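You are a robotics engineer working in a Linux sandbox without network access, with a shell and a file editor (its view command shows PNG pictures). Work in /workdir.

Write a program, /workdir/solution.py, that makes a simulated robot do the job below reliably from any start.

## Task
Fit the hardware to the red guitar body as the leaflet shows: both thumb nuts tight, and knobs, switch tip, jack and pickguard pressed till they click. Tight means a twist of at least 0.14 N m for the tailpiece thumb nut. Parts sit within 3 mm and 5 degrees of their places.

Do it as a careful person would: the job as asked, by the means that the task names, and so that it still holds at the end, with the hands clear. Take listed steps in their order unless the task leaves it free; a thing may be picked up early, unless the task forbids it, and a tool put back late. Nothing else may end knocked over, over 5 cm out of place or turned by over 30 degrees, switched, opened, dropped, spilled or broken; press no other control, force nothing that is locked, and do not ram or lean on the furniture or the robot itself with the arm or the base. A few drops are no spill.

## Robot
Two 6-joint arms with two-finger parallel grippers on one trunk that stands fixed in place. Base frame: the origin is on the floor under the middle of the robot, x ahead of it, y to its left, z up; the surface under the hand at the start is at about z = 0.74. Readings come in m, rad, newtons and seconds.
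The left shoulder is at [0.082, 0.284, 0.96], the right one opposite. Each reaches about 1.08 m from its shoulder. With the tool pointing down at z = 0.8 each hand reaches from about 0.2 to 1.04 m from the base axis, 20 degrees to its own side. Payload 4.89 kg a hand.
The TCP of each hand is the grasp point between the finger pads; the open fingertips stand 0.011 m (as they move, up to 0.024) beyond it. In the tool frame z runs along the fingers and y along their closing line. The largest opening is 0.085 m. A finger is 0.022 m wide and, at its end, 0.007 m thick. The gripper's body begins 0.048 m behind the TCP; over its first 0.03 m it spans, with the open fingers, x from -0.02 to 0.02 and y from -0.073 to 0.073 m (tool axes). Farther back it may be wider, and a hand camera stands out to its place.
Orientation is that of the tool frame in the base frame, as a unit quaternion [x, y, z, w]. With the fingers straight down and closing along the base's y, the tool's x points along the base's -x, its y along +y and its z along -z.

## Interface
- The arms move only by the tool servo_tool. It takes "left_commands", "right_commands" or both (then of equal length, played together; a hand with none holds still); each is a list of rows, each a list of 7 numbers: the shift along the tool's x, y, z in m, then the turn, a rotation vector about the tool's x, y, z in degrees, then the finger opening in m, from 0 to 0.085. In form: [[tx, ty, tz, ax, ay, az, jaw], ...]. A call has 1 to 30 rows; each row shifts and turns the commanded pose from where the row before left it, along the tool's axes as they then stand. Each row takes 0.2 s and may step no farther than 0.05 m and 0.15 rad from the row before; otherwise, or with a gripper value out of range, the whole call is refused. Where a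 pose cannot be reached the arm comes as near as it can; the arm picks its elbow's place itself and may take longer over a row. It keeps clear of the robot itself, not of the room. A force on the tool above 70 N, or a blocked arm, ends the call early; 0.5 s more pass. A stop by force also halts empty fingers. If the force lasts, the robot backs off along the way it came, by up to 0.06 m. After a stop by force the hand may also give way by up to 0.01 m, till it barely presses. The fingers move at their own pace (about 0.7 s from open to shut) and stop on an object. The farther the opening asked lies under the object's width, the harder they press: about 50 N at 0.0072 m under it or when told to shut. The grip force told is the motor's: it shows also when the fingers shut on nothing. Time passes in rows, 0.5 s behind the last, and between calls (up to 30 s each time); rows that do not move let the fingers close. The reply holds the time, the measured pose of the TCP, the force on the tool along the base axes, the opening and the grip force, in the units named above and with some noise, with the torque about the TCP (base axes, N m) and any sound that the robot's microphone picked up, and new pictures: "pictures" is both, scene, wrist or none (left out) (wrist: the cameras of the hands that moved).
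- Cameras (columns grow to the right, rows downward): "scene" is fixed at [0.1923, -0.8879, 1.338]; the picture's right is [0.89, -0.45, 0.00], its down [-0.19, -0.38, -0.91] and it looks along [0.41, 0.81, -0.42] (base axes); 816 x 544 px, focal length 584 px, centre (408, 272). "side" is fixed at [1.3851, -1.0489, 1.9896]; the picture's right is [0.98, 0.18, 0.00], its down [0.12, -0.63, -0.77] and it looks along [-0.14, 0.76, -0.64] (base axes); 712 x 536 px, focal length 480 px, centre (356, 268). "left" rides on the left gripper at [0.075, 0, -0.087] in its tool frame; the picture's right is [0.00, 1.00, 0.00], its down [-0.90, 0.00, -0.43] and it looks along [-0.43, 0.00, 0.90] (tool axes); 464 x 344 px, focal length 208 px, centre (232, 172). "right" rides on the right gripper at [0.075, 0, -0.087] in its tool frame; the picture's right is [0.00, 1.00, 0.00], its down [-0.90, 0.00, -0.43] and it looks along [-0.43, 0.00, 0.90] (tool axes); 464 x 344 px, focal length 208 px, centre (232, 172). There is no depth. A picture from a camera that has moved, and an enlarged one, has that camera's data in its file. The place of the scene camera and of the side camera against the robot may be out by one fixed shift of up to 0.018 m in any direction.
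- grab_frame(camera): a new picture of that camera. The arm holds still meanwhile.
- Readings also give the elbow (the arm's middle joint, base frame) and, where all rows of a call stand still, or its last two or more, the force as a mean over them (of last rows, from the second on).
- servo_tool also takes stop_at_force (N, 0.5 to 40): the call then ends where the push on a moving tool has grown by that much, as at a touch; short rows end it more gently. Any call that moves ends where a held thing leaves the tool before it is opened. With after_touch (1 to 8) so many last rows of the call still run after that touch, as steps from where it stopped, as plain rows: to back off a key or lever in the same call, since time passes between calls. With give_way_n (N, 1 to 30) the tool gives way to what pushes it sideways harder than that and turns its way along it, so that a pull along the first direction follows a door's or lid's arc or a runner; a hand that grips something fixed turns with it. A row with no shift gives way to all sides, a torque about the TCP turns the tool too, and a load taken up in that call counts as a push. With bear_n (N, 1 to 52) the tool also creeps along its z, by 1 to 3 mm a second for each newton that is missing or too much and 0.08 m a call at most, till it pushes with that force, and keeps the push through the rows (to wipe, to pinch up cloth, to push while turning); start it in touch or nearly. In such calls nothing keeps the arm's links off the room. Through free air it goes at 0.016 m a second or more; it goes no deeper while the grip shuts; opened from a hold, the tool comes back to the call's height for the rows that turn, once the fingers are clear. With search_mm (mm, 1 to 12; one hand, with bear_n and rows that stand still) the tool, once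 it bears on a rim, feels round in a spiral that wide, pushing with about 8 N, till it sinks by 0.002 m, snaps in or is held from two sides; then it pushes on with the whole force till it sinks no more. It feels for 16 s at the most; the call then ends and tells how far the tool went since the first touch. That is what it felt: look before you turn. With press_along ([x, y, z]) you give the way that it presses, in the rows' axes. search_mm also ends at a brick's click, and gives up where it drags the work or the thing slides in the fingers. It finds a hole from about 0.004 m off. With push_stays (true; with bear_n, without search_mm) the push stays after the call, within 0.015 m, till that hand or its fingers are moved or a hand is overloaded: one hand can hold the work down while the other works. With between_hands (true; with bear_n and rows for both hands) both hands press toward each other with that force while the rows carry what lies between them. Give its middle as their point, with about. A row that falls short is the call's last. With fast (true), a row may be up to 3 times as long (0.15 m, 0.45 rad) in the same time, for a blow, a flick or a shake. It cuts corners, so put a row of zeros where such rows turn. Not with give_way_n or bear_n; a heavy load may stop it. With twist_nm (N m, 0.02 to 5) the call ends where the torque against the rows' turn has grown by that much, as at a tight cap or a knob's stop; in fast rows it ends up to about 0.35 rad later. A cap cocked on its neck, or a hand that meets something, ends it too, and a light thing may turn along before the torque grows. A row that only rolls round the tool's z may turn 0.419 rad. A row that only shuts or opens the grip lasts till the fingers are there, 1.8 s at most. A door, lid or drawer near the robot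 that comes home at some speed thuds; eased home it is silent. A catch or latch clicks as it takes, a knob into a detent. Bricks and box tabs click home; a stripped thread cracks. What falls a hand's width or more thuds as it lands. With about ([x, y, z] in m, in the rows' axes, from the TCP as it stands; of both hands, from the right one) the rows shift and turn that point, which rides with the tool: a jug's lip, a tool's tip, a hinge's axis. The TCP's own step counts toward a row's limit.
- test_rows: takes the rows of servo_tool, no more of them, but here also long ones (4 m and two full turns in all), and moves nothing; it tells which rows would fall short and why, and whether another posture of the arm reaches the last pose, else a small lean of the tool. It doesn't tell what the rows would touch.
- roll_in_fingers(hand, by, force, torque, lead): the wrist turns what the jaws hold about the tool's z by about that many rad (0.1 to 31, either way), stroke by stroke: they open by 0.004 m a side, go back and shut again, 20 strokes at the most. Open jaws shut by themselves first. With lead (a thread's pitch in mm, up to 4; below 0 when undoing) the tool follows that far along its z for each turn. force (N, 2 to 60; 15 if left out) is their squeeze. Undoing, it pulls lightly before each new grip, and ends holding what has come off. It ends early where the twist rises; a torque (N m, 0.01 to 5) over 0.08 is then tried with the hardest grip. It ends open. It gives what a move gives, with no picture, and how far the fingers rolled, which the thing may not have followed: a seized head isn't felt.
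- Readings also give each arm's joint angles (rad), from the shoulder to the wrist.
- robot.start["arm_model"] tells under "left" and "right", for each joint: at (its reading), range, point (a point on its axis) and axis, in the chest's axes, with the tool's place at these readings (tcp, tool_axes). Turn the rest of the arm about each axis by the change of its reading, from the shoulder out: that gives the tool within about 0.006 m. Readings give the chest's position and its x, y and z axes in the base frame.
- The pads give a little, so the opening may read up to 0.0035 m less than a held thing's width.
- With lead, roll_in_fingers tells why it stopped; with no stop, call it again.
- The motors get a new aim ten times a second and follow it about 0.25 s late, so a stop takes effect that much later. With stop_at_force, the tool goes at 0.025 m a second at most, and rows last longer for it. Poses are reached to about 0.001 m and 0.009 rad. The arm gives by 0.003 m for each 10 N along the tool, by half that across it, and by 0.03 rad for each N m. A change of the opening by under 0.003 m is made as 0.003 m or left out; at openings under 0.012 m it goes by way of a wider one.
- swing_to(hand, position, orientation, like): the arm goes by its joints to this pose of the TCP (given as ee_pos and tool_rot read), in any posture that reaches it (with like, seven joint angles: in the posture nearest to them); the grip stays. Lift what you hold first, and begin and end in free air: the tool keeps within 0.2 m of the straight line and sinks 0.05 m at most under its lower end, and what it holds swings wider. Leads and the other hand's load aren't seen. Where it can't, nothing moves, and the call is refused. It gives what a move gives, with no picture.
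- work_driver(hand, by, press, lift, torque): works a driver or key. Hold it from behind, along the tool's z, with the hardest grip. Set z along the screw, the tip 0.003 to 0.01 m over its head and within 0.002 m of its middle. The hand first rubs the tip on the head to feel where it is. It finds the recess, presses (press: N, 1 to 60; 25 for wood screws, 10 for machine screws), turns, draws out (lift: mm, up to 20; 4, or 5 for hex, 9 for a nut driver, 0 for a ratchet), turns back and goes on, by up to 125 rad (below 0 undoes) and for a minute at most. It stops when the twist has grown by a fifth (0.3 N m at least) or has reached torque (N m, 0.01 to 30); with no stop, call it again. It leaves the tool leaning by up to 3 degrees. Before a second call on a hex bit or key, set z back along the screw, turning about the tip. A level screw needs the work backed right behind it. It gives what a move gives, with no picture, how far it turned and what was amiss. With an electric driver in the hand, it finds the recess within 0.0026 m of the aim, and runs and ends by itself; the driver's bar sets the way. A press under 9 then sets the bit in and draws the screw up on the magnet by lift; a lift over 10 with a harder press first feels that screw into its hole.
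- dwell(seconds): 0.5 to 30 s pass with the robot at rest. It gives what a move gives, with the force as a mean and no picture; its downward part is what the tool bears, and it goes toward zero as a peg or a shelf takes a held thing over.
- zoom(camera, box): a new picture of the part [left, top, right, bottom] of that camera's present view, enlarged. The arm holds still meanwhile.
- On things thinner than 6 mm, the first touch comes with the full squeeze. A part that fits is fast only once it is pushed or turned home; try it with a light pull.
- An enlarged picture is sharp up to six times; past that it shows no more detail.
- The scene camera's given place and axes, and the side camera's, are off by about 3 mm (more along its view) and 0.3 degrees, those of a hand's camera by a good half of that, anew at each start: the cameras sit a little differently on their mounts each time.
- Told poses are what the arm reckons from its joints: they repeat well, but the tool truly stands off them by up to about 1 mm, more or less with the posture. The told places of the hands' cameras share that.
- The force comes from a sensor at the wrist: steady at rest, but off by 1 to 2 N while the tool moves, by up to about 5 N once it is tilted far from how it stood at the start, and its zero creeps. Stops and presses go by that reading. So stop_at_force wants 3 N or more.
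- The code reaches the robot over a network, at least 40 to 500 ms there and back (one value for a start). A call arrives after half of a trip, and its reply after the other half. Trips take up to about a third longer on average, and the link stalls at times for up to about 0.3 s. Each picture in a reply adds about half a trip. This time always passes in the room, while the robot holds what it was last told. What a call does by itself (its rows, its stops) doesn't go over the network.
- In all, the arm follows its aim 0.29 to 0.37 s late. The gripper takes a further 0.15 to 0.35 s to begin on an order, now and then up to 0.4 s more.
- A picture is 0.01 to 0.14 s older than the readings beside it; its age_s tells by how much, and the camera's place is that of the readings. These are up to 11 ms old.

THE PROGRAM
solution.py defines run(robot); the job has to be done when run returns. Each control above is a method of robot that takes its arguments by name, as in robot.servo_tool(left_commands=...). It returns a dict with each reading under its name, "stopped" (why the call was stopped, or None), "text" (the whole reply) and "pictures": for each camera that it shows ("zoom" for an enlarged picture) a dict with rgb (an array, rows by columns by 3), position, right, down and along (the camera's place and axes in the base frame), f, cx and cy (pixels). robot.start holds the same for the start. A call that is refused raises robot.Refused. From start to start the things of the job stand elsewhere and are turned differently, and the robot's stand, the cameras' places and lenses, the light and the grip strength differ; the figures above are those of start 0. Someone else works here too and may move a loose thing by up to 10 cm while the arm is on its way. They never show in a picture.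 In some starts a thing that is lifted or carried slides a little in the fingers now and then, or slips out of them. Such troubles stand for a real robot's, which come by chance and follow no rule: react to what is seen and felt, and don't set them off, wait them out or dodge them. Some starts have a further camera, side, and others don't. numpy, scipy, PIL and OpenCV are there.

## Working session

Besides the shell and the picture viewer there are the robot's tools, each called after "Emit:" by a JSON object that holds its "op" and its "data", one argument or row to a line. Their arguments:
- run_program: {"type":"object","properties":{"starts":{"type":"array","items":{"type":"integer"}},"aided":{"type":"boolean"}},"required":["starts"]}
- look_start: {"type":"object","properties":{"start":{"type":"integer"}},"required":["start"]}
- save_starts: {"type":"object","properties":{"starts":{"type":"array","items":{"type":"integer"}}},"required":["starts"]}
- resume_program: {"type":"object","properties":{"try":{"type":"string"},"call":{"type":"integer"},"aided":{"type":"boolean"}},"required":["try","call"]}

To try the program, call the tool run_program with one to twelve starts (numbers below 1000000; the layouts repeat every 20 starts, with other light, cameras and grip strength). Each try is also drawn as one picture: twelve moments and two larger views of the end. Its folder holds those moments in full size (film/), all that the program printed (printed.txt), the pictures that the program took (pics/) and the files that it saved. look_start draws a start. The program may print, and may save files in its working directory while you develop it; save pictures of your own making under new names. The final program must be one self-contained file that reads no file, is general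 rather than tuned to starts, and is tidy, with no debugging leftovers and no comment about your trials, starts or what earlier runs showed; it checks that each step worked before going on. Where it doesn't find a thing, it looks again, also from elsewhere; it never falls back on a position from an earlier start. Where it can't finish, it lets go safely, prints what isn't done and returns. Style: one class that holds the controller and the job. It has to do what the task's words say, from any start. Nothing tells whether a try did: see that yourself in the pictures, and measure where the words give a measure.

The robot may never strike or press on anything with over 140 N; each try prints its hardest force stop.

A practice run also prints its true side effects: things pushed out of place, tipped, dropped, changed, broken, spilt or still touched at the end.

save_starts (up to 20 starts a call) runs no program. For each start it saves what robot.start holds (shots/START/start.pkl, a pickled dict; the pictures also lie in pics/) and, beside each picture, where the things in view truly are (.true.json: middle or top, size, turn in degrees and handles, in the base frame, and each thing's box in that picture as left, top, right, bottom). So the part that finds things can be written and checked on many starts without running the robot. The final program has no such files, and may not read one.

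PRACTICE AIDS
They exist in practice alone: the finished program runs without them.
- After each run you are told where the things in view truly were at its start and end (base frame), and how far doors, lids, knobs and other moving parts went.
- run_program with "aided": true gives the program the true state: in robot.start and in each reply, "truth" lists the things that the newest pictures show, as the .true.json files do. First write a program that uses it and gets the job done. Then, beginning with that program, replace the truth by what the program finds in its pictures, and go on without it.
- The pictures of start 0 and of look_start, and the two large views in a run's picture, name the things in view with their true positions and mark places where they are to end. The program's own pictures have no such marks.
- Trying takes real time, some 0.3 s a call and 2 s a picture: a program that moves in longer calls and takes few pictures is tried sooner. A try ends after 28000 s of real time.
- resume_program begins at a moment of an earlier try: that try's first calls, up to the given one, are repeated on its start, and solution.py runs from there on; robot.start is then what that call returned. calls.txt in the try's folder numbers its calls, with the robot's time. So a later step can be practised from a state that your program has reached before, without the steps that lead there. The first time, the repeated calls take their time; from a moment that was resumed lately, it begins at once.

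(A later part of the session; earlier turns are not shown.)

```bash
cd /workdir && wc -l src/*; cat src/h_steps.py
```

```text
   197 src/a_geom.py
   151 src/b_draw.py
   276 src/c_parts.py
   268 src/d_robot.py
   100 src/e_fit.py
   370 src/f_find.py
   361 src/g_plan.py
   540 src/h_steps.py
   143 src/i_job.py
     4 src/z_run.py
  2410 total

    # ------------------------------------------------------------ looking about

    def station(self, hand, eye, axes):
        """The tool's pose that puts its camera at the eye."""
        return frame(eye - axes @ self.mount[hand][:3, 3], axes)

    def whole_picture(self, hand):
        return self.zoom(hand, np.r_[0, 0, self.camera(hand, np.eye(4)).size])

    def overview(self, hand, attempt):
        """Calibrates the hand's camera and takes a picture of the table from high up."""
        eye = np.array([0.56 + 0.03 * (attempt % 3), (0.17 + 0.03 * attempt) * SIDE[hand], TABLE_HEIGHT + 0.43])
        tool = self.station(hand, eye, pointing_down(-12 * SIDE[hand], 14))
        self.go(hand, self.line(self.tool(hand), tool, 0.04), rest=3)
        self.calibrated[hand] = self.calibrated[hand] or self.calibrate(hand)
        return self.whole_picture(hand)

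    def take_bearings(self):
        """Finds the body, the board and the leaflet's stand; tells whether they are there."""
        for attempt in range(6):
            with contextlib.suppress(*TROUBLES):
                views = [self.overview(hand, attempt) for hand in HANDS]
                if all(self.calibrated.values()) and self.find_body(views) and self.find_bench(views):
                    return True
        return False

    def side_of(self, point):
        return HANDS[int(point[1] < self.bench[1, 3])]

    def scan(self, hand):
        """Pictures of that hand's half of the table from four stations, a little different ones each time."""
        self.use(hand)
        self.jaw[hand] = OPEN
        shift = 0.03 * np.sin(np.array([2.4, -1.1]) * self.scans[hand])
        self.scans[hand] += 1
        width, height = self.camera(hand, np.eye(4)).size
        stations = []
        for out, ahead, tilt in ((0.19, -0.17, 0), (0.19, -0.07, 9), (0.33, -0.07, 9), (0.33, -0.17, 0)):
            eye = self.bench[:3, 3] + (ahead + shift[1], out * SIDE[hand] + shift[0], 0.32)
            self.travel(hand, self.station(hand, eye, pointing_down(0, tilt)), 0.03)
            stations.append([self.zoom(hand, np.array([u, v, u + 0.345, v + 0.345]) * [width, height, width, height])
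                             for u, v in itertools.product((0, 0.3275, 0.655), (0, 0.26))])
        return stations

    def survey(self):
        """Searches anew those halves of the table on which something may have changed."""
        stations = {hand: self.scan(hand) for hand in HANDS if hand in self.stale}
        self.clutter.pop("bumps", None)
        self.search(stations)
        self.stale.clear()

    def search(self, stations):
        spots = self.bench[:3, 3] + at_height(lattice((-0.26, -0.54), (0.3, 0.54), 0.04), BOARD_LEVEL + 0.008)
        halves = {hand: spots[(spots[:, 1] - self.bench[1, 3]) * SIDE[hand] > -0.03] for hand in stations}
        self.sightings = [one for one in self.sightings if self.side_of(one.pose[:3, 3]) not in stations
                          or (one.sure and self.on_body(one.pose[:3, 3]))]
        self.find_parts(sum(stations.values(), []), np.unique(np.vstack(list(halves.values())), axis=0))
        for hand in stations:
            self.clutter[hand] = self.find_cords(stations[hand], halves[hand])
        self.map_terrain()

    def viewpoints(self, hand, target, height, offsets):
        """Tool poses, all turned alike, that put the camera at these offsets (outward, sideways) over the target."""
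        heading = heading_of(target - self.shoulder(hand))
        for back, tilt, rise in ((0, 0, 0), (0.04, 10, 0), (0.08, 20, 0), (0, 0, 0.05), (0.12, 28, 0.02),
                                 (0.16, 34, 0.04), (0.16, 20, 0.1), (0.24, 35, 0.1)):
            eyes = [target + turn("z", heading) @ (out - back, side, height + rise) for out, side in offsets]
            tools = np.array([self.station(hand, eye, pointing_down(heading, tilt)) for eye in eyes])
            if self.room(tools, OPEN, True).min() > 0.02 and self.can_reach(hand, *tools):
                return tools
        raise RuntimeError(f"the {hand} hand has no view of that place")

    def look_round(self, hand, target, *radii):
        """Pictures of a place from three sides, enlarged to each radius."""
        self.use(hand)
        self.jaw[hand] = OPEN
        self.map_terrain()
        views = []
        for tool in self.viewpoints(hand, target, 0.18, ((0.0, 0.075), (-0.085, 0), (0.0, -0.075))):
            self.travel(hand, tool)
            views += [self.zoom_on(hand, target + radius * SIGHTS) for radius in radii]
        return views

    def nearest_hand(self, point):
        return min(HANDS, key=lambda hand: np.linalg.norm(point - self.shoulder(hand)))

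    def note(self, kind, pose):
        """Enters a part whose place is known."""
        self.sightings.append(SimpleNamespace(kind=kind, pose=pose, share=1.0, rating=1.0, sure=True))
        self.assign()

    def forget(self, part):
        """Drops a sighting, and those that lost to it at its place."""
        outline = cKDTree(place(part.pose, part.kind.skin)[:, :2])
        self.sightings = [one for one in self.sightings if one is not part and (
            any(one is other for other in self.loose) or outline.query(one.pose[:2, 3])[0] > 4 * MM)]
        self.assign()

    def lose(self, kind, point):
        """Notes that a part has gone from a place, so that the table round it is searched again."""
        self.lost = SimpleNamespace(kind=kind, point=point)
        self.stale |= {self.side_of(point + (0, aside, 0)) for aside in (-0.08, 0.08)}

    def recognise(self, part, views, spread):
        """The best credible sighting of a loose part in close views of its place, or None."""
        kind, point = part.kind, part.pose[:3, 3]
        seen = self.identify(kind, [[view] for view in views], point, spread)
        if seen and not (seen.rating > 0.12 - 0.04 * self.vain_searches and self.is_vacant(kind, seen.pose, 6 * MM)):
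            seen = None
        again = self.rate(kind, self.fit(kind.model, part.pose, views), views)
        needed = (seen.share if seen else 0.48) + (-0.03 if self.on_body(point) else 0.1)
        return again if part.rating > CLEAR and again.share > needed else seen

    def inspect(self, part):
        """Measures a loose part from close by and returns the hand that looked."""
        kind, point = part.kind, part.pose[:3, 3]
        hand, seen = self.nearest_hand(point), None
        for spread in (0, 0.024):
            views = self.look_round(hand, point, kind.radius + 0.008 + spread)
            self.map_terrain(without=part)
            seen = max(filter(None, (seen, self.recognise(part, views, spread))), default=None, key=self.weight)
            if seen.share > GOOD_FIT if seen else part.rating < CLEAR:
                break
        if seen is None:
            self.sightings = [one for one in self.sightings if one is not part]
            self.assign()
            if part.rating > CLEAR:
                self.lose(kind, point)
            else:
                self.mistaken.append((kind, point))
            raise RuntimeError(f"the {kind.name} is not where it was expected")
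        top = -UP if part.sure and part.pose[2, 2] < -0.5 else UP
        part.pose = self.right_way_up(kind, self.fit(kind.model, seen.pose, views, (1, 0.6, 0.4)), views, top)
        part.rating, part.sure = 1.0, True
        return hand

    def choose_part(self, step):
        """A loose part for this step, the one that lies best; searches the table where that is called for."""
        if self.stale:
            self.survey()
        parts = [part for part in self.loose if part.kind is step.kind]
        if parts:
            return min(parts, key=self.awkwardness)
        self.vain_searches += 1
        self.stale = set(HANDS)
        if self.vain_searches % 2 == 0:
            self.mistaken.clear()
            step.placed, step.hand = self.seat_of(step), self.nearest_hand((self.body @ step.seat)[:3, 3])
        raise RuntimeError(f"no {step.kind.name} is in sight")

    def awkwardness(self, part):
        """Prefers the part that was seen clearly and stands upright, near the robot and clear of others."""
        point = part.pose[:3, 3]
        gap = min((np.linalg.norm(other.pose[:3, 3] - point) - other.kind.radius
                   for other in self.loose if other is not part), default=1)
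        return (point[0] - part.pose[2, 2] + 10 * max(0.04 - gap, 0) + 0.3 * self.tries_at(part)
                - 5 * min(part.rating, CLEAR))

    def tries_at(self, part):
        gaps = [np.linalg.norm(tool[:3, 3] - part.pose[:3, 3]) for tool in self.tried_grips]
        return sum(gap < part.kind.radius + 0.02 for gap in gaps)

    def assembly(self, without=None):
        """The edge model of the body with all that is fitted to it."""
        pieces = body_drawing()
        for step in self.steps:
            if step.fitted is not None and step is not without:
                pieces += [placed(piece, step.fitted[:3, :3], step.fitted[:3, 3] / MM) for piece in step.kind.drawing]
        return edge_model(pieces, 2.0)

    def refit_body(self, views, without=None):
        """Measures the body anew in these pictures."""
        model, seeds, spreads = self.assembly(without), [levelled(self.body)], (3, 3, 1, 0.04, 0.04, 1)
        views = self.covered(views, self.body, [self.slab])
        share, pose = self.best_fit(model, seeds, views, (3, 2, 1.2, 0.8, 0.5), spreads)
        if share < 0.75:
            seeds += [shifted(seeds[0], shift) for shift in lattice((-0.004, -0.004, 0), (0.004, 0.004, 0), 1.0)]
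            share, pose = self.best_fit(model, seeds, views, (5, 3, 2, 1.2, 0.8, 0.5), spreads)
        self.body_doubted = share < 0.4
        if self.body_doubted:
            raise RuntimeError("the body is not where it was expected")
        self.body = pose

    def locate_body(self, hand, near):
        """Measures the body round a place on it, from where the hand now holds a part."""
        held, views = self.held[hand], []
        for side in (-1, 1):
            middle = near + self.tool(hand)[:3, :3] @ (0.02, 0.045 * side, 0)
            views.append(self.zoom_on(hand, middle + lattice((-0.05, -0.05, 0), (0.05, 0.05, 0), 1.0)))
        self.refit_body(self.covered(views, self.tool(hand) @ held.pose, held.kind.model.solids.values()))

    def look_for_body(self, hand):
        """Finds the body again from above."""
        self.use(hand)
        views = []
        for tool in self.viewpoints(hand, self.body[:3, 3], 0.32, ((-0.1, 0.08), (-0.1, -0.08))):
            self.travel(hand, tool, 0.03)
            views.append(self.whole_picture(hand))
        if not self.find_body(views):
            raise RuntimeError("the body is not in sight")
        self.body_doubted = False
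        self.map_ground()

    # ------------------------------------------------------------ taking and setting down

    def pick(self, part, plan):
        """Grasps the part, after a last look from just behind the grip, and lifts it."""
        hand, kind = plan.hand, part.kind
        self.use(hand)
        self.map_terrain()
        self.jaw[hand] = min(plan.spread + 0.012, OPEN)
        goal = part.pose @ plan.approach
        self.tried_grips.append(goal)
        self.travel(hand, goal @ frame((0, 0, -0.04)), 6 * MM)
        self.servo(hand, [], rest=2)
        view = self.zoom_on(hand, place(part.pose, kind.corners), 10 * MM)
        sight = aligning(UP, unit(part.pose[:3, 3] - view.pose[:3, 3]))
        pose = self.fit(kind.model, part.pose, [view], prior=(part.pose, sight, (3, 3, 0.4, 1.5, 1.5, 4)))
        if self.agreement(kind.model, pose, [view])[0] < 0.36:
            raise RuntimeError(f"the {kind.name} is no longer where it was")
        part.pose = pose
        self.grasp(hand, kind, pose, plan)
        self.forget(part)
        stopped = self.feel(hand, shifted(self.tool(hand), 0.035 * UP), 12, 5 * MM)
        if self.held[hand].gone:
            raise RuntimeError(f"the {kind.name} slipped as it was lifted")
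        if stopped:
            self.servo(hand, self.line(self.tool(hand), pose @ plan.approach, 2 * MM), rest=1)
            self.let_go(hand)
            self.note(kind, pose)
            raise RuntimeError(f"the {kind.name} is stuck")
        self.measure_held(hand)

    def grasp(self, hand, kind, pose, plan):
        """Brings the open fingers up to a part and shuts them on it."""
        goal = pose @ plan.approach
        self.jaw[hand] = plan.spread
        self.settle(hand, goal @ frame((0, 0, -0.022)))
        if not self.feel(hand, goal, 5, 1.5 * MM):
            self.settle(hand, goal)
        elif self.missed(hand, goal) < 3 * MM:
            self.servo(hand, [shifted(self.tool(hand), 0.6 * MM * UP)], rest=2)
        if self.missed(hand, goal) < 3.6 * MM:
            self.set_jaw(hand, 0.0)
        if self.jaw[hand] or not -4.5 * MM < self.opening(hand) - plan.width < 5 * MM:
            self.set_jaw(hand, plan.spread)
            self.withdraw(hand)
            raise RuntimeError(f"the fingers missed the {kind.name}")
        grip = inverse(plan.grip) @ plan.approach @ inverse(self.tool(hand)) @ pose
        grip[1, 3] = inverse(plan.grip)[1, 3]
        self.held[hand] = SimpleNamespace(kind=kind, pose=grip, width=plan.width, aim=plan.aim, share=0.0, tries=0,
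                                          gone=False)

    def push(self, part):
        """Pushes a part a little way with the shut fingers; tells whether there was a way to."""
        self.tried_grips.append(part.pose)
        plan = self.plan_push(part)
        if plan is None:
            return False
        hand, tool, shift = plan
        self.detours += 1
        self.use(hand)
        self.map_terrain()
        self.set_jaw(hand, 0.0)
        self.travel(hand, shifted(tool, 0.03 * UP), 6 * MM)
        if not self.feel(hand, tool, 5, 2 * MM):
            self.feel(hand, shifted(tool, shift), 8, 2 * MM)
            gone = (self.tool(hand) - tool)[:3, 3] @ unit(shift)
            part.pose = shifted(part.pose, max(gone - 4 * MM, 0) * unit(shift))
            self.glide(hand, shifted(self.tool(hand), -3 * MM * unit(shift)))
        self.glide(hand, shifted(self.tool(hand), 0.04 * UP), 0.01)
        return True

    def make_room(self, part, step):
        """Picks up one of the other parts that hem this one in."""
        outline = cKDTree(place(part.pose, part.kind.corners))
        for other in self.loose:
            gap = outline.query(place(other.pose, other.kind.skin))[0].min()
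            if other is not part and other.kind.grips and gap < 0.03:
                plan = self.plan(other, step, self.inspect(other))
                if plan:
                    self.pick(other, plan)
                    return
        raise RuntimeError(f"no way found to get at the {part.kind.name}")

    def pass_over(self, giver, step):
        """Gives the held part to the other hand, low over the board; tells whether there was a way to."""
        held, taker = self.held[giver], OTHER[giver]
        spots = self.landing_spots(giver, self.tool(giver)[:3, 3], step)
        plan = self.passing(giver, step, inverse(held.pose), held.width, spots)
        held.tries += 1
        if plan is None:
            return False
        self.detours += 1
        self.travel(giver, plan.pose @ inverse(held.pose), 6 * MM)
        self.measure_held(giver)
        try:
            pose = self.measure_offered(giver, plan)
            held.pose = inverse(self.tool(giver)) @ pose
            if self.hands_clash(inverse(held.pose), held.width, plan.grip, plan.spread, 0.5 * MM):
                raise RuntimeError(f"the {held.kind.name} has slid in the fingers")
            self.grasp(taker, held.kind, pose, plan)
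            self.let_go(giver)
        finally:
            idle = giver if self.held[taker] else taker
            self.withdraw(idle, 0.08, 0.02)
            self.park(idle)
        self.measure_held(taker)
        return True

    def measure_offered(self, giver, plan):
        """The pose of the part in the giver's fingers, as the other hand sees it in coming up."""
        held, taker = self.held[giver], OTHER[giver]
        kind, pose, views = held.kind, self.tool(giver) @ held.pose, []
        self.jaw[taker] = min(plan.spread + 0.012, OPEN)
        self.travel(taker, pose @ plan.grip @ frame((0, 0, -0.12)))
        for shift in TAKER_LOOKS:
            self.settle(taker, pose @ plan.grip @ frame(shift))
            views.append(self.zoom_on(taker, place(pose, kind.corners), 12 * MM))
            views[-1].blockers += self.hand_shapes(giver, self.tool(giver))
        seeds = [self.tool(giver) @ slid for slid in self.slides(held, (0, 6, -6), (0, 6), (0, 10, -10))]
        share, pose = self.best_fit(kind.model, seeds, views, (6, 4, 2.5, 1.6, 1, 0.6, 0.4))
        if share < 0.45:
            raise RuntimeError(f"the {kind.name} is not to be seen in the other hand")
        return pose

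    @staticmethod
    def slides(held, sideways, outward, leans):
        """The poses that the held part takes in sliding between the pads by these millimetres and degrees."""
        pads = frame((0, 0, fingertip_reach(held.width) - 4 * MM))
        return [pads @ frame((x * MM, 0, z * MM), turn("y", lean)) @ inverse(pads) @ held.pose
                for x, z, lean in itertools.product(sideways, outward, leans)]

    def withdraw(self, hand, distance=0.035, pace=7 * MM):
        """Draws the empty fingers back along the tool."""
        goal = shifted(self.tool(hand), -distance * self.tool(hand)[:3, 2])
        for _ in range(2):
            if not self.servo(hand, self.line(self.tool(hand), goal, pace))["stopped"]:
                break

    def let_go(self, hand):
        """Opens the fingers just enough and draws them back."""
        self.ease_off(hand)
        self.set_jaw(hand, max(self.held[hand].width, self.opening(hand)) + 6 * MM)
        self.held[hand] = None
        self.withdraw(hand)

    def is_empty(self, hand):
        held = self.held[hand]
        return self.opening(hand) < 3 * MM if held.width > THIN else held.gone

    def measure_held(self, hand):
        """Finds how the part sits in the fingers; tells whether it has slid since it was last seen."""
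        held, tool = self.held[hand], self.tool(hand)
        if self.is_empty(hand):
            raise RuntimeError(f"the {held.kind.name} slipped out of the fingers")
        if held.width < THIN:
            return False
        model = held.kind.model
        view = self.zoom_on(hand, place(tool @ held.pose, held.kind.corners), 9 * MM)
        back = inverse(view.tool)
        view.pose, view.blockers = back @ view.pose, [moved(back, shape) for shape in view.blockers]
        reaches = (1.6, 1, 0.6, 0.4, 0.3)
        share, pose = self.best_fit(model, [held.pose], [view], reaches, (0.8, 0.4, 0.5, 1, 1.5, 1))
        if share < max(held.share - 0.07, 0.65):
            seeds = self.slides(held, (0, 3, -3, 6, -6), (0, 4), (0, 8, -8, 18, -18))
            slid = self.best_fit(model, seeds, [view], reaches, (2, 0.5, 1.5, 2, 6, 2))
            if slid[0] > share + 0.05 + 15 * np.linalg.norm(slid[1][:3, 3] - pose[:3, 3]):
                share, pose = slid
        change = np.linalg.norm(place(pose, held.kind.corners) - place(held.pose, held.kind.corners), axis=1).max()
        held.pose, held.share = pose, share
        return change > 1.2 * MM

    def set_down(self, hand, step):
        """Sets the held part on the board, as nearly upright as the grip allows."""
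        held = self.held[hand]
        self.map_terrain()
        self.detours, step.placed = self.detours + 1, None
        for _ in range(3):
            pose = self.landing_for(hand, step)
            above = shifted(pose, 0.012 * UP) @ inverse(held.pose)
            self.travel(hand, above, 6 * MM)
            self.settle(hand, above)
            if not self.measure_held(hand):
                break
        goal = pose @ inverse(held.pose)
        gap = self.height_over(self.terrain.ground, pose[None], held.kind.skin)[0]
        if self.feel(hand, shifted(goal, -2 * MM * UP) if gap < 0.8 * MM else goal, 4):
            if self.missed(hand, goal) > 7 * MM:
                self.bumped(hand)
            self.servo(hand, [shifted(self.tool(hand), 0.3 * MM * UP)], rest=1)
        pose = self.tool(hand) @ held.pose
        self.let_go(hand)
        self.note(held.kind, pose)

    def landing_for(self, hand, step):
        """The pose in which to let the held part go."""
        held = self.held[hand]
        grip = inverse(held.pose)
        now = self.tool(hand) @ held.pose
        spots = self.landing_spots(hand, now[:3, 3], step)
        for lying in {"aside": (), "lying": (True, False)}.get(held.aim, (False, True))[:1 + held.kind.round]:
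            cost, attitude = self.attitudes(held.kind, grip[None], [held.width], lying)
            pose = self.landing(hand, held.kind, spots, attitude[0], grip, held.width) if np.isfinite(cost[0]) else None
            if pose is not None:
                return pose
        attitude = self.as_it_lies(held.kind, now)
        pose = self.landing(hand, held.kind, spots, attitude, grip, held.width)
        if pose is None:
            pose = self.landing(hand, held.kind, spots, attitude, grip, held.width, 0.02)
        if pose is None:
            raise RuntimeError(f"no place found to set the {held.kind.name} down")
        return pose

    # ------------------------------------------------------------ seating the parts

    def line_up(self, hand, step):
        """Holds the part just over its seat; returns its seated pose, or None if this grip can't seat it."""
        held, kind = self.held[hand], step.kind
        self.map_terrain()
        for _ in range(4):
            seating = self.seating(hand, step, inverse(held.pose), held.width)
            if seating is None:
                return None
            seat = self.seat_of(step) @ seating.turn
            above = shifted(self.body @ seat, (kind.entry + 10) * MM * UP) @ inverse(held.pose)
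            self.travel(hand, above, 6 * MM)
            step.placed, step.hand, step.fast = seat, hand, False
            self.settle(hand, above)
            self.locate_body(hand, (self.body @ seat)[:3, 3])
            if not self.measure_held(hand):
                self.settle(hand, shifted(self.body @ seat, (kind.entry + 3) * MM * UP) @ inverse(held.pose))
                return self.body @ seat
        raise RuntimeError(f"the {kind.name} keeps sliding in the fingers")

    def insert(self, hand, step):
        """Lowers the held part onto its seat, feels it in and lets go; tells whether the grip allowed that."""
        held, kind = self.held[hand], step.kind
        held.tries += 1
        seat = self.line_up(hand, step)
        if seat is None:
            return False
        goal = seat @ inverse(held.pose)
        for force in (6,) if kind.screws else (6, 12):
            self.feel(hand, shifted(goal, -4 * MM * UP), force)
            entered = self.tool(hand)[2, 3] - goal[2, 3] < kind.entry / 2 * MM
            if self.is_empty(hand):
                raise RuntimeError(f"the {kind.name} slipped out of the fingers")
            if entered:
                break
        if kind.screws:
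            if self.found_no_thread(hand, goal):
                return False
            step.fast = self.screw_down(hand)
        elif not entered:
            self.bear_down(hand, 20 if kind.clicks else 10, search_mm=3)
        for force in (20, 45):
            if kind.clicks and not step.fast:
                self.bear_down(hand, force)
        self.let_go(hand)
        return True

    def found_no_thread(self, hand, goal):
        """A nut that slides right down its stud is upside down; tells whether it did so and was lifted off again."""
        if self.tool(hand)[2, 3] > goal[2, 3] + 2 * MM or self.feel(hand, shifted(goal, 0.025 * UP), 12, 2 * MM):
            return False
        if not self.measure_held(hand):
            self.held[hand].pose = flipped(self.held[hand].pose)
        return True

    def screw_down(self, hand):
        """Turns the nut between the fingers; tells whether it came tight."""
        for _ in range(5):
            reply = self.call("roll_in_fingers", hand=hand, by=12, force=15, torque=NUT_TORQUE, lead=1.0)
            self.jaw[hand] = self.opening(hand)
            if "rose to the torque" in reply["text"]:
                return True
        return False

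    def reach_down(self, hand, point, opening, tilts):
        """Brings the fingertips to just above a point and returns the tool's pose for them to be there."""
        self.use(hand)
        self.map_terrain()
        self.jaw[hand] = opening
        heading = heading_of(point - self.shoulder(hand))
        axes = [pointing_down(heading + yaw, tilt) for tilt in tilts for yaw in (0, 30, -30, 60, -60, 90, -90)]
        tools = np.array([frame(point - fingertip_reach(opening) * one[:, 2], one) for one in axes])
        rooms = self.room(tools, opening)
        for tool, room in zip(tools, rooms):
            if room > min(0, rooms.max()) - 0.5 * MM and self.can_reach(hand, tool):
                self.travel(hand, shifted(tool, 0.022 * UP), 6 * MM)
                self.settle(hand, shifted(tool, 0.012 * UP))
                return tool
        raise RuntimeError(f"the {hand} hand cannot get at that place")

    def press(self, hand, point):
        """Pushes down on a point with the shut fingers."""
        tool = self.reach_down(hand, point, 0.0, (0, 10, 20))
        self.feel(hand, shifted(tool, -4 * MM * UP), 5)
        self.bear_down(hand, 52)
        self.withdraw(hand)

    def tighten(self, hand, point, jammed):
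        """Takes hold of a nut on its stud and screws it down, first backing it off if it has jammed."""
        self.feel(hand, self.reach_down(hand, point - 2 * MM * UP, 0.031, (0,)), 5)
        if jammed:
            self.call("roll_in_fingers", hand=hand, by=-6, force=30, torque=2 * NUT_TORQUE, lead=-1.0)
        tight = self.screw_down(hand)
        self.set_jaw(hand, 0.031)
        self.withdraw(hand)
        return tight

    def among_fittings(self, step, views):
        return self.covered(views, self.body, [*self.assembly(without=step).solids.values(), self.slab])

    def fit_on_seat(self, kind, seat, views):
        """The best (share, pose) for a part that sits on this seat, or has stuck on its way in."""
        reaches = (2.5, 1.5, 1, 0.6, 0.4)
        best = self.best_fit(kind.model, [seat], views, reaches, (2, 2, 1, 0.5, 0.5, 3))
        stuck = [shifted(seat, rise * MM * UP) for rise in np.arange(-1.5, kind.entry + 3, 1.5)]
        foot = frame(kind.corners[:, 2].min() * UP)
        cocked = [shifted(seat @ foot @ frame(rotation=spin(turn("z", around)[:, 0] * lean)) @ inverse(foot), rise * UP)
                  for around, lean, rise in itertools.product(range(0, 360, 45), (0.2, 0.5), (3 * MM, kind.entry * MM))]
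        for seeds, spreads, enough in ((stuck, (3, 3, 3, 3, 3, 3), 1), (cocked, (5, 5, 5, 10, 10, 10), 0.5)):
            if best[0] < enough:
                share, pose = self.best_fit(kind.model, seeds, views, reaches, spreads)
                best = (share, pose) if share > best[0] + 0.03 else best
        return best

    def examine(self, step):
        """Looks at a seat and returns the pose of the part on it, in the body's axes, or None."""
        kind = step.kind
        views = self.look_round(step.hand, (self.body @ step.placed)[:3, 3], 0.075, kind.radius + 0.005)
        self.refit_body(self.covered(views[::2], self.body @ step.placed, kind.model.solids.values()), without=step)
        views = self.among_fittings(step, views[1::2])
        share, pose = self.fit_on_seat(kind, self.body @ step.placed, views)
        if share < 0.45 or not self.has_colour(kind, pose, views):
            return None
        return inverse(self.body) @ self.right_way_up(kind, pose, views, UP)
```

View /workdir/view/a.png

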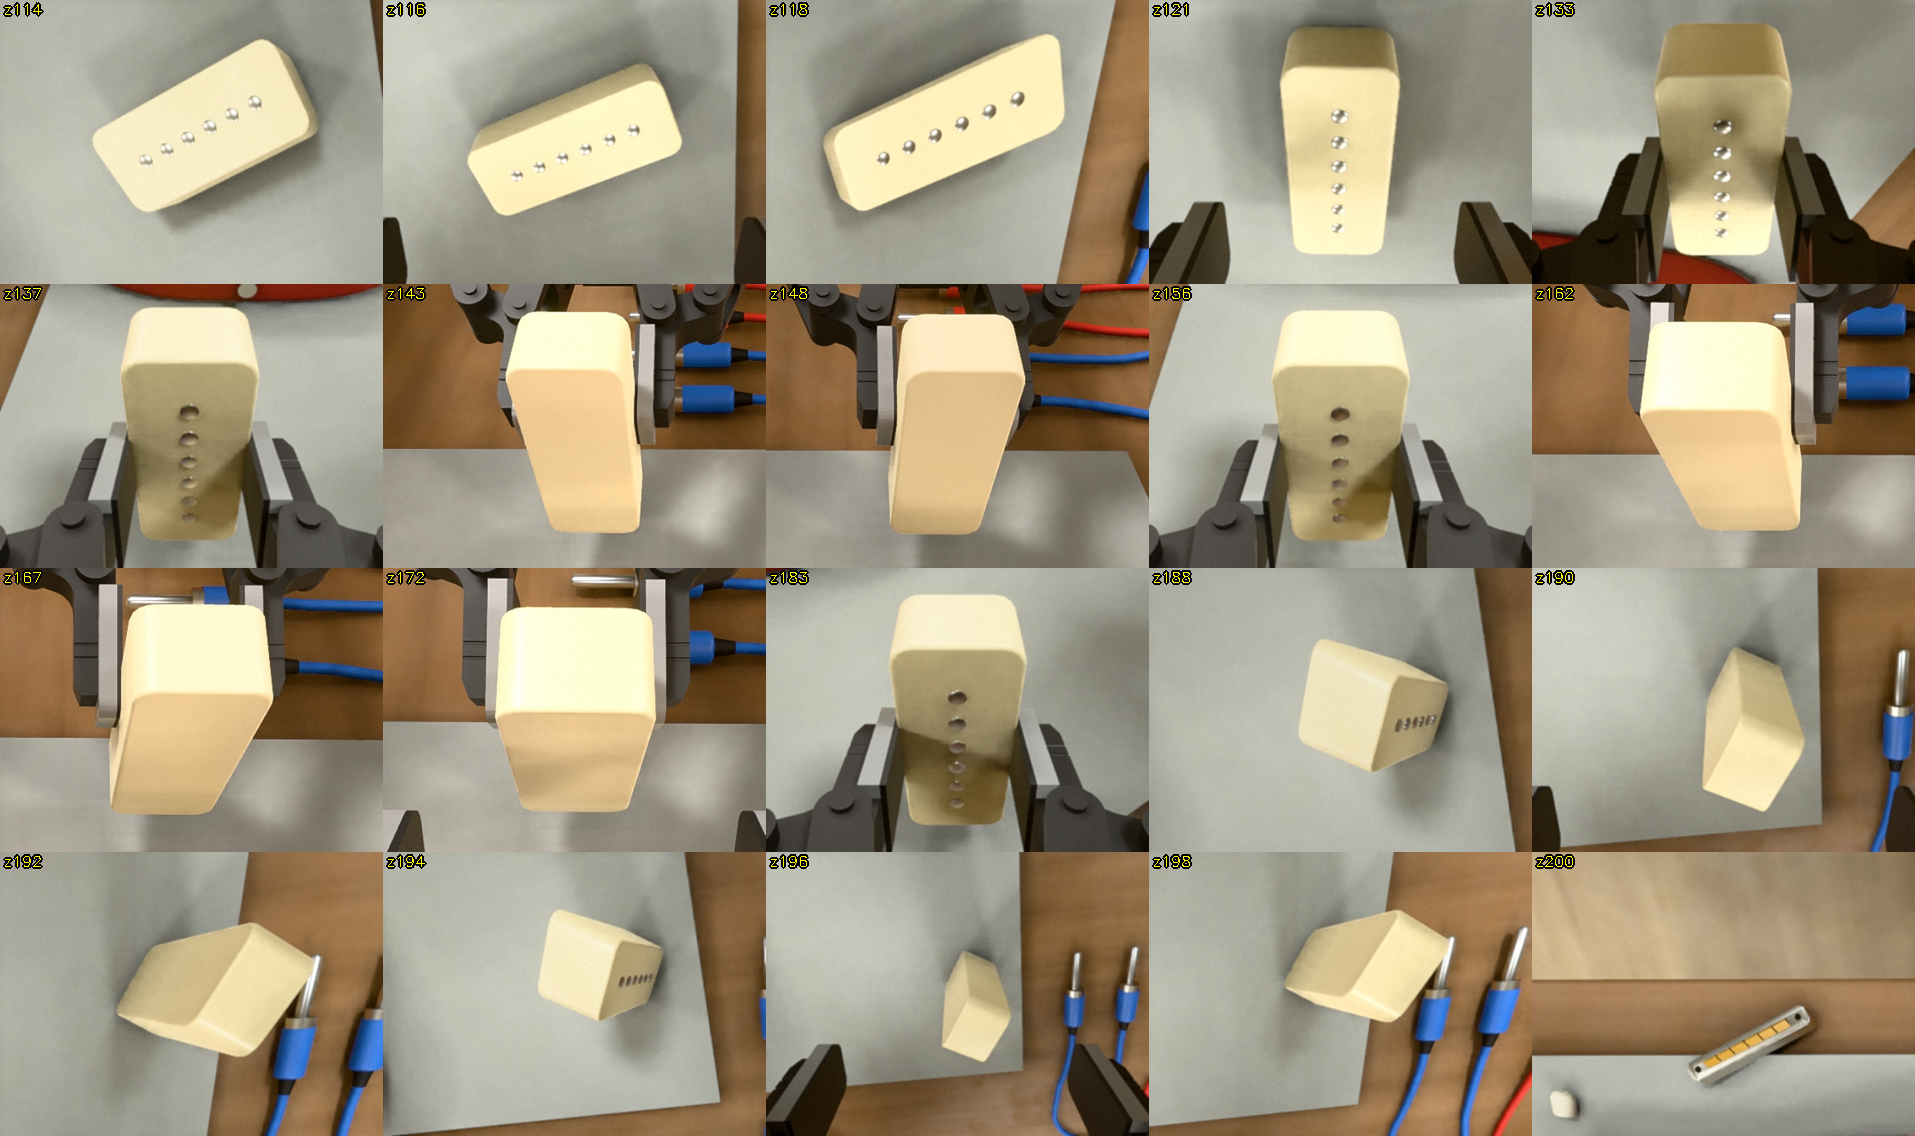

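```bash
cd /workdir && cat src/f_find.py
```

```text
    # ------------------------------------------------------------ searching pictures

    def edge_pixels(self, view):
        """The picture's edges: their pixels, their directions and how clear they are."""
        image = self.smoothed(view, 1).astype(np.float32)
        dx, dy = (cv2.Sobel(image, cv2.CV_32F, *order) / 4 for order in ((1, 0), (0, 1)))
        xx, xy, yy = (dx * dx).sum(axis=2), (dx * dy).sum(axis=2), (dy * dy).sum(axis=2)
        slope = np.sqrt((xx + yy) / (0.25 + np.linalg.norm(image, axis=2) / 300))
        heading = np.arctan2(2 * xy, xx - yy) / 2
        across = np.dstack([np.cos(heading), np.sin(heading)])
        pixels = np.indices(slope.shape)[::-1].transpose(1, 2, 0) + 0.5
        ridge = (slope > 8) & (slope >= sample(slope, pixels + across)) & (slope > sample(slope, pixels - across))
        return pixels[ridge], across[ridge][:, ::-1] * [1, -1], slope[ridge] ** 2 / (slope[ridge] ** 2 + 14 ** 2)

    def chart(self, views, middle, half, grain):
        """Lays the edges of pictures taken from one place out on the level square round middle.

        The chart has a layer of edge evidence for each of eight directions.
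        """
        size, corner = int(2 * half / grain), middle[:2] - half
        layers, seen = np.zeros((8, size, size), np.uint8), np.zeros((size, size), np.uint8)
        for view in views:
            border = np.array([(0, 0), (1, 0), (1, 1), (0, 1)]) * view.rgb.shape[1::-1]
            outline = ((on_level(view, border, middle[2])[:, :2] - corner) / grain).clip(-9999, 9999)
            cv2.fillPoly(seen, [outline[:, ::-1].astype(np.int32)], 1)
            pixels, along, clear = view.edges = view.edges or self.edge_pixels(view)
            points = on_level(view, pixels, middle[2])[:, :2]
            cells = np.floor((points - corner) / grain).astype(int)
            layer = direction_layer(on_level(view, pixels + along, middle[2])[:, :2] - points)
            inside = ((cells >= 0) & (cells < size)).all(axis=1)
            np.maximum.at(layers, (layer[inside], *cells[inside].T), (255 * clear[inside]).astype(np.uint8))
        for layer in layers:
            layer[:] = np.max([share * cv2.dilate(layer, np.ones((width, width), np.uint8))
                               for share, width in ((1, 1), (0.85, 3), (0.45, 5))], axis=0)
        layers = np.maximum(layers, ndimage.maximum_filter1d(layers, 3, axis=0, mode="wrap") // 4 * 3)
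        busy = 0.4 * layers.mean(axis=0)
        for layer in layers:
            layer[:] = np.rint(LEVELS * np.where(seen, (layer - busy) / 222, 0.2).clip(0, 1))
        return SimpleNamespace(eye=views[0].pose[:3, 3], level=middle[2], corner=corner, grain=grain, layers=layers)

    def colours(self, view, points):
        """The colours that a picture shows at a grid of points, balanced so that the board is a middle grey."""
        return sample(self.smoothed(view, 1), project(view, points)) * self.balance[view.hand]

    def colour_map(self, views, ground):
        """The colours that pictures show at a grid of points, and which of the points they show."""
        rgb, seen = np.zeros(ground.shape, np.float32), np.zeros(ground.shape[:2], bool)
        for view in views:
            pixels = project(view, ground)
            inside = ((pixels > 0) & (pixels < view.rgb.shape[1::-1])).all(axis=2)
            rgb[inside] = self.colours(view, ground)[inside]
            seen |= inside
        return rgb, seen

    def erase_known(self, view):
        """Drops the picture's edges that belong to things already found, so that they mislead no more."""
        known = np.zeros(view.rgb.shape[:2], np.uint8)

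        def outline(points):
            return project(view, points).clip(-9999, 9999).astype(np.int32)

        for points in [self.clutter["stand"][::7]] + [place(part.pose, part.kind.corners) for part in self.loose]:
            cv2.fillConvexPoly(known, cv2.convexHull(outline(points)), 1)
        cv2.polylines(known, [outline(place(self.bench, at_height(BOARD_OUTLINE, BOARD_LEVEL / MM) * MM))], True, 1)
        known = cv2.dilate(known | cord_coloured(view.rgb * self.balance[view.hand]), np.ones((5, 5), np.uint8))
        edges = view.edges or self.edge_pixels(view)
        view.edges = tuple(column[known[tuple(edges[0].astype(int).T[::-1])] == 0] for column in edges)

    @staticmethod
    def outlines(kind, sights):
        """For each direction of sight, in the part's axes, evenly spread points of the edges that show."""
        nearest = (sights @ SIGHTS.T).argmax(axis=1)
        for k in set(nearest) - set(kind.outlines):
            index = visible_edges(kind.model, (0.25 + 3 * kind.radius) * SIGHTS[k])
            run = np.cumsum(kind.model.length[index])
            kind.outlines[k] = index[np.searchsorted(run, (np.arange(PROBES) + 0.5) / PROBES * run[-1])]
        return np.array([kind.outlines[k] for k in nearest])

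    def match_outlines(self, kind, chart, rotations, centres):
        """Edge evidence for the part in each attitude, at each shift within a window round its centre."""
        index = self.outlines(kind, np.einsum("nij,ni->nj", rotations, unit(chart.eye - centres)))
        rays = kind.model.points[index] @ rotations.transpose(0, 2, 1) + (centres - chart.eye)[:, None]
        tangents = kind.model.tangents[index] @ rotations.transpose(0, 2, 1)
        layer = direction_layer(tangents[..., :2] - rays[..., :2] * tangents[..., 2:] / rays[..., 2:])
        points = chart.eye[:2] + rays[..., :2] * (chart.level - chart.eye[2]) / rays[..., 2:]
        cells = np.floor((points - chart.corner) / chart.grain).astype(int) - WINDOW // 2
        windows = np.lib.stride_tricks.sliding_window_view(chart.layers, (WINDOW, WINDOW), axis=(1, 2))
        cells = cells.clip(0, windows.shape[1] - 1)
        total = np.zeros((len(rotations), WINDOW, WINDOW), np.uint8)
        for k in range(PROBES):
            total += windows[layer[:, k], cells[:, k, 0], cells[:, k, 1]]
        return total

    def best_matches(self, kind, charts, spot, rotations, count=1):
        """The best few (evidence, pose) of a part that rests on the spot's level, in the window round it."""
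        centres = spot - (rotations[:, 2] @ kind.corners.T).min(axis=1)[:, None] * UP
        evidence = np.zeros((len(rotations), WINDOW, WINDOW), np.uint16)
        for chart in charts:
            evidence += self.match_outlines(kind, chart, rotations, centres)
            peaks = evidence.reshape(len(rotations), -1).max(axis=1)
            keep = np.argsort(-peaks)[:max(len(peaks) // 4, 12 * count)]
            evidence, rotations, centres = evidence[keep], rotations[keep], centres[keep]
        matches = []
        for grid, rotation, centre in zip(evidence, rotations, centres):
            if len(matches) < count and all(unlike(kind, rotation, pose[:3, :3]) for _, pose in matches):
                shift = (np.array(np.unravel_index(grid.argmax(), grid.shape)) - WINDOW // 2) * charts[0].grain
                matches.append((grid.max() / (LEVELS * PROBES * len(charts)),
                                frame(centre + np.r_[shift, 0], rotation)))
        return matches

    def floors(self, point, radius):
        """The levels on which a part at this place may rest."""
        heights = self.terrain.ground[self.cells(point + radius * SIGHTS[::5])]
        levels, counts = np.unique(heights.round(3), return_counts=True)
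        return levels[counts > 2]

    @staticmethod
    def shows(view, point):
        pixel = project(view, point)
        return bool(((pixel > 0) & (pixel < view.rgb.shape[1::-1])).all())

    def has_colour(self, kind, pose, views):
        """Whether the part's main body shows in its kind's colour, the more leniently the longer it is sought."""
        shape = kind.model.solids[0]
        corners = shape.corners[np.linspace(0, len(shape.corners) - 1, 24).astype(int)]
        points = place(pose, shape.centre + 0.65 * (corners - shape.centre))
        colours = [self.colours(view, point[None, None]) for view in views for point in points
                   if self.shows(view, point)]
        slack = self.vain_searches * np.array([[-1], [1]]) * (20, 0.06, 0.05)
        return bool(colours) and bool(coloured(np.median(colours, axis=0), *(kind.colour + slack))[0, 0])

    def shade(self, view, points):
        return np.log(self.colours(view, points).mean(axis=2) + 20)

    def banding(self, pose, view):
        """How strongly the tailpiece's upper face shows in bands, as its domed top does and its underside doesn't."""
        face = place(pose, level_grid((-0.028, -0.006), (0.028, 0.0062), 0.4 * MM, 5.7 * MM))
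        return np.median(np.ptp(signal.detrend(cv2.blur(self.shade(view, face), (15, 1)), axis=0), axis=0))

    def scalloping(self, pose, view):
        """How much a nut's stripes change toward the rim at its +z, as they do where the flutes run out at its top."""
        around = np.radians(heading_of(place(inverse(pose), view.pose[:3, 3])) + np.arange(-50, 51))
        ring = 10.6 * np.c_[np.cos(around), np.sin(around)]
        shade = self.shade(view, place(pose, np.array([at_height(ring, z) for z in np.arange(2, 6, 0.15)]) * MM))
        stripes = shade - cv2.blur(shade, (15, 1))
        plain = unit(stripes[:5].mean(axis=0))
        return np.log((stripes - np.outer(stripes @ plain, plain)).std(axis=1).max() + 1e-6)

    def right_way_up(self, kind, pose, views, expected):
        """Tells top from bottom for the parts whose outline is the same both ways.

        A nut that lies flat shows no difference, and is taken to have its top on the expected side.
        """
        poses = (pose, flipped(pose))
        if kind.name == "tailpiece" and abs(pose[2, 2]) > 0.8:
            overturned, upright = sorted(poses, key=lambda one: one[2, 2])
            return upright if np.median([self.banding(upright, view) for view in views]) > 0.15 else overturned
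        if kind.screws and abs(pose[2, 2]) < 0.5:
            return max(poses, key=lambda one: sum(self.scalloping(one, view) for view in views))
        return max(poses, key=lambda one: one[:3, 2] @ expected) if kind.screws else pose

    def footing(self, kind, pose):
        """How far the part floats over the ground, and how far its middle overhangs the points it rests on."""
        points = place(pose, kind.skin)
        least, most = (points[:, 2] - ground[self.cells(points)] for ground in self.terrain.ground_limits[::-1])
        gap = np.clip(0, np.partition(least, 3)[3], np.partition(most, 3)[3])
        contacts = cv2.convexHull((points[least < gap + 1.5 * MM, :2] / MM).astype(np.float32))
        return gap, max(-cv2.pointPolygonTest(contacts, tuple(pose[:2, 3] / MM), True), 0) * MM

    def rate(self, kind, pose, views):
        """A sighting: a pose weighed by the edges that it explains and by how likely a part is to lie so."""
        share, length = self.agreement(kind.model, pose, views)
        length *= len(views) / len({view.pose[:3, 3].round(2).tobytes() for view in views})
        gap, overhang = self.footing(kind, pose)
        doubt = min(max(abs(gap) - 2.5 * MM, 0) / 0.03, 0.15) + min(overhang / 0.04, 0.1)
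        doubt += kind.upright_bias * min(1 - pose[2, 2], 1.5)
        return SimpleNamespace(kind=kind, pose=pose, share=share, sure=False,
                               rating=(share - 0.3) * min(length / kind.edge_length, 1.25) ** 0.75 - doubt)

    def best_stations(self, stations, point):
        """The numbers of the nearest three places from which a picture shows the point."""
        showing = [k for k, views in enumerate(stations) if any(self.shows(view, point) for view in views)]
        return sorted(showing, key=lambda k: np.linalg.norm(stations[k][0].pose[:3, 3] - point))[:3]

    @staticmethod
    def rocked(kind, pose):
        """The poses that a long part takes as either end is raised or lowered."""
        axis = unit(np.cross(UP, pose[:3, 0]))
        pivots = [frame(place(pose, (end * kind.radius, 0, 0))) for end in (0.8, -0.8)]
        return [pivot @ frame(rotation=spin(axis * np.radians(degrees))) @ inverse(pivot) @ pose
                for pivot in pivots for degrees in (4, -4, 8, -8)]

    def refine(self, kind, seeds, views, spreads=(6, 6, 2, 5, 5, 10)):
        """Fits each seed to the pictures and returns the best sighting."""
        poses = [self.fit(kind.model, seed, views, (2.5, 1.5, 0.9, 0.6), (seed, np.eye(3), spreads)) for seed in seeds]
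        return max((self.rate(kind, pose, views) for pose in poses), key=lambda one: one.rating)

    def identify(self, kind, stations, point, spread=0.0):
        """The best sighting of a part of this kind near the point, or as much farther off as spread, or None."""
        stations = [[view for view in stations[k]
                     if any(self.shows(view, point + kind.radius * sight) for sight in SIGHTS[::10])]
                    for k in self.best_stations(stations, point)]
        charts = [self.chart(views, point, kind.radius + spread + 0.03, 0.8 * MM) for views in stations]
        spots = [np.r_[spot, level] for spot in lattice(point[:2] - spread, point[:2] + spread, 0.025)
                 for level in self.floors(np.r_[spot, 0], kind.radius)]
        views, seeds = sum(stations, []), []
        for rotations, count in ((kind.upright, 1), (kind.likely, 2), (kind.possible, 4)):
            matches = [match for spot in spots for match in self.best_matches(kind, charts, spot, rotations, count)]
            seeds += [pose for _, pose in sorted(matches, key=lambda match: -match[0])[:count * (2 if spread else 1)]]
        best, flat = self.refine(kind, seeds, views), self.refine(kind, seeds[:1], views, (6, 6, 1, 0.2, 0.2, 10))
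        if not kind.round and 0.36 < best.share < GOOD_FIT:
            best = self.refine(kind, [best.pose, *self.rocked(kind, best.pose)], views)
        flat.rating += 0.04
        best = max(best, flat, key=lambda one: one.rating)
        return best if best.share > 0.42 and best.rating > 0.04 and self.has_colour(kind, best.pose, views) else None

    def candidates(self, kind, stations, matches, tried):
        """Yields the vacant places not tried yet that look like this kind of part, the likeliest first."""
        mistaken = [point for other, point in self.mistaken if other is kind]
        for evidence, pose in sorted(matches, key=lambda match: -match[0]):
            point = pose[:3, 3]
            views = sum((stations[k] for k in self.best_stations(stations, point)), [])
            if (evidence > 0.33 and all(np.linalg.norm(point - other) > 0.016 for other in tried + mistaken)
                    and self.is_vacant(kind, pose, 10 * MM) and self.has_colour(kind, pose, views)):
                tried.append(point)
                yield point

    def is_vacant(self, kind, pose, tolerance):
        """Whether a part could lie so without cutting deeply into anything on the map."""
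        points = place(pose, kind.skin)
        cells = self.cells(points)
        depth = np.maximum(self.terrain.things[cells] - 2 * MM, self.terrain.ground[cells] - tolerance) - points[:, 2]
        return (depth > 0).mean() < 0.2 + 0.06 * self.vain_searches

    def on_body(self, point):
        return self.terrain.ground[self.cells(point)] > self.bench[2, 3] - 0.01

    def may_lie(self, kind, point):
        """A part is looked for on the body only if one of its kind was lost there."""
        near = kind is self.lost.kind and np.linalg.norm((point - self.lost.point)[:2]) < 0.12
        return near or not self.on_body(point)

    def rough_matches(self, kind, spots):
        """Yields the best match at each spot for each level on which the part may rest there."""
        for spot, charts in spots:
            levels = self.floors(spot, max(kind.radius, 0.02))
            for level in levels if kind is self.lost.kind else levels[levels < self.bench[2, 3] - 0.01]:
                rotations = kind.propped if level < levels[-1] else kind.likely
                for evidence, pose in self.best_matches(kind, charts, np.r_[spot[:2], level], rotations):
                    if self.may_lie(kind, pose[:3, 3]):
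                        yield evidence, pose

    def busy_spots(self, stations, spots):
        """Pairs each of the spots at which edges show with the charts that show it best."""
        charts = [self.chart(views, np.r_[views[0].pose[:2, 3] + (0.15, 0), spots[0, 2]], 0.42, 1.3 * MM)
                  for views in stations]
        paired = [(spot, [charts[k] for k in self.best_stations(stations, spot)]) for spot in spots
                  if self.terrain.near[self.cells(spot)] < self.bench[2, 3] + 0.03]
        return [(spot, chosen) for spot, chosen in paired if any(self.has_edges(chart, spot) for chart in chosen)]

    def find_parts(self, stations, spots):
        """Looks round the spots for all things that are not accounted for, the plain cases first."""
        tried = {name: [] for name in self.kinds}
        for extra in (1, 3, 8):
            self.assign(CLEAR)
            kinds = [kind for kind in self.kinds.values() if self.missing(kind) and (kind.grips or extra < 8)]
            if extra > 1:
                for view in sum(stations, []):
                    self.erase_known(view)
            busy = self.busy_spots(stations, spots) if kinds else []
            for kind in kinds:
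                points = self.candidates(kind, stations, list(self.rough_matches(kind, busy)), tried[kind.name])
                found = [self.identify(kind, stations, point)
                         for point in itertools.islice(points, self.missing(kind) + extra)]
                self.sightings += [one for one in found if one and self.may_lie(kind, one.pose[:3, 3])]
        self.assign()

    @staticmethod
    def weight(sighting):
        return sighting.sure + sighting.share + sighting.rating + 0.3 * sighting.kind.edge_length

    def assign(self, least=0.0):
        """Picks the best sightings that go together as the loose things on the table."""
        self.loose = []
        self.map_terrain()
        for one in sorted(self.sightings, key=self.weight, reverse=True):
            wanted = self.wanted(one.kind) > sum(part.kind is one.kind for part in self.loose)
            if one.sure or (wanted and one.rating > least and self.is_vacant(one.kind, one.pose, 6 * MM)):
                self.loose.append(one)
                self.map_terrain()

    @staticmethod
    def has_edges(chart, spot):
        row, column = ((spot[:2] - chart.corner) / chart.grain).astype(int)
        return (chart.layers[:, max(row - 28, 0):row + 28, max(column - 28, 0):column + 28] >= LEVELS - 1).sum() > 20

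    def wanted(self, kind):
        """How many of this kind may still lie about."""
        count = sum(step.kind is kind and step.fitted is None for step in self.steps) if kind.grips else 8
        return count - sum(held.kind is kind for held in self.held.values() if held)

    def missing(self, kind):
        """How many of this kind have not been seen clearly."""
        clear = sum(part.kind is kind and part.rating > CLEAR for part in self.loose)
        return max(self.wanted(kind) - clear, 0)

    def find_cords(self, stations, spots):
        """Points on the patch cords: the strong colours that all stations show on the bare table."""
        ground = level_grid(spots.min(axis=0) - 0.1, spots.max(axis=0) + 0.1, 2 * MM,
                            self.bench[2, 3] + TABLE_LEVEL + 5 * MM)
        colours, seen = zip(*[self.colour_map(views, ground) for views in stations])
        votes = sum(ndimage.binary_dilation(cord_coloured(rgb)) for rgb in colours)
        points = ground[votes >= np.maximum(np.sum(seen, axis=0), 2)]
        return points[self.terrain.far[self.cells(points)] < points[:, 2] + 0.003]

    def find_large(self, kind, views, spots, rotations):
        """The best (share, pose) for a large thing that stands at one of the spots."""
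        middle = (spots.min(axis=0) + spots.max(axis=0)) / 2
        charts = [self.chart([view], middle, np.abs(spots - middle).max() + 0.3, 2.2 * MM) for view in views]
        matches = [match for spot in spots for match in self.best_matches(kind, charts, spot, rotations)]
        seeds = [pose for _, pose in sorted(matches, key=lambda match: -match[0])[:4]]
        return self.best_fit(kind.model, seeds, views, (8, 5, 3, 2, 1.2), (20, 20, 8, 0.2, 0.2, 5))

    def find_body(self, views):
        """Finds the body at the largest red patch of the pictures; tells whether it is there."""
        ground = level_grid((0.3, -0.5), (1.25, 0.5), 4 * MM, TABLE_HEIGHT - TABLE_LEVEL)
        rgb = self.colour_map(views, ground)[0]
        redness = rgb[..., 0] / (rgb[..., 1:].max(axis=2) + 20)
        labels, count = ndimage.label(ndimage.binary_opening(redness > np.quantile(redness, 0.9), iterations=3))
        if not count:
            return False
        centre = ground[labels == 1 + np.bincount(labels[labels > 0] - 1).argmax()].mean(axis=0)
        spots = centre + lattice((-0.06, -0.06, 0), (0.06, 0.06, 0), 0.06)
        body = shape_of("body", body_drawing(), 2.0, corners=np.zeros((1, 3)))
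        share, pose = self.find_large(body, views, spots, bar_attitudes((0,), (0,), 1.5, 360))
        if share > 0.4:
            self.body = pose
        return share > 0.4

    def find_stand(self, views):
        """Finds the leaflet's stand behind the board and returns points all over it, or None."""
        spots = place(self.bench, at_height(lattice((-0.13, 0.2), (0.13, 0.32), 0.065), TABLE_LEVEL + 3 * MM))
        rotations = np.array([self.bench[:3, :3] @ turn("z", yaw) for yaw in range(-35, 36)])
        share, pose = self.find_large(shape_of("stand", stand_drawing(110), 4.0), views, spots, rotations)
        if share < 0.35:
            return None
        ground = lattice((-0.213, -0.003), (0.213, 0.195), 2.5 * MM)
        return place(pose, np.c_[ground, np.minimum(0.012 + ground[:, 1] * np.tan(np.radians(63)), 0.27)])

    def balance_colours(self, views):
        """Takes each camera's colour cast and brightness from the bare board."""
        spots = self.board_spots()
        bare = spots[self.terrain.ground_limits[1][self.cells(spots)] < spots[:, 2] + 1 * MM]
        for view in views:
            rgb, seen = self.colour_map([view], bare[None])
            self.balance[view.hand] *= GREY / np.median(rgb[seen], axis=0)

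    def find_bench(self, views):
        """Finds the board under the body and the stand behind it; tells whether they are there."""
        prior = (levelled(self.body), np.eye(3), (20, 20, 0.1, 0.01, 0.01, 5))
        board = edge_model(board_drawing(), 4.0)
        self.bench = levelled(self.fit(board, prior[0], views, (16, 10, 6, 3, 2, 1.2), prior))
        self.map_ground()
        self.balance_colours(views)
        stand = self.find_stand(views)
        if stand is not None:
            self.clutter["stand"] = stand
            self.map_terrain()
        return stand is not None
```

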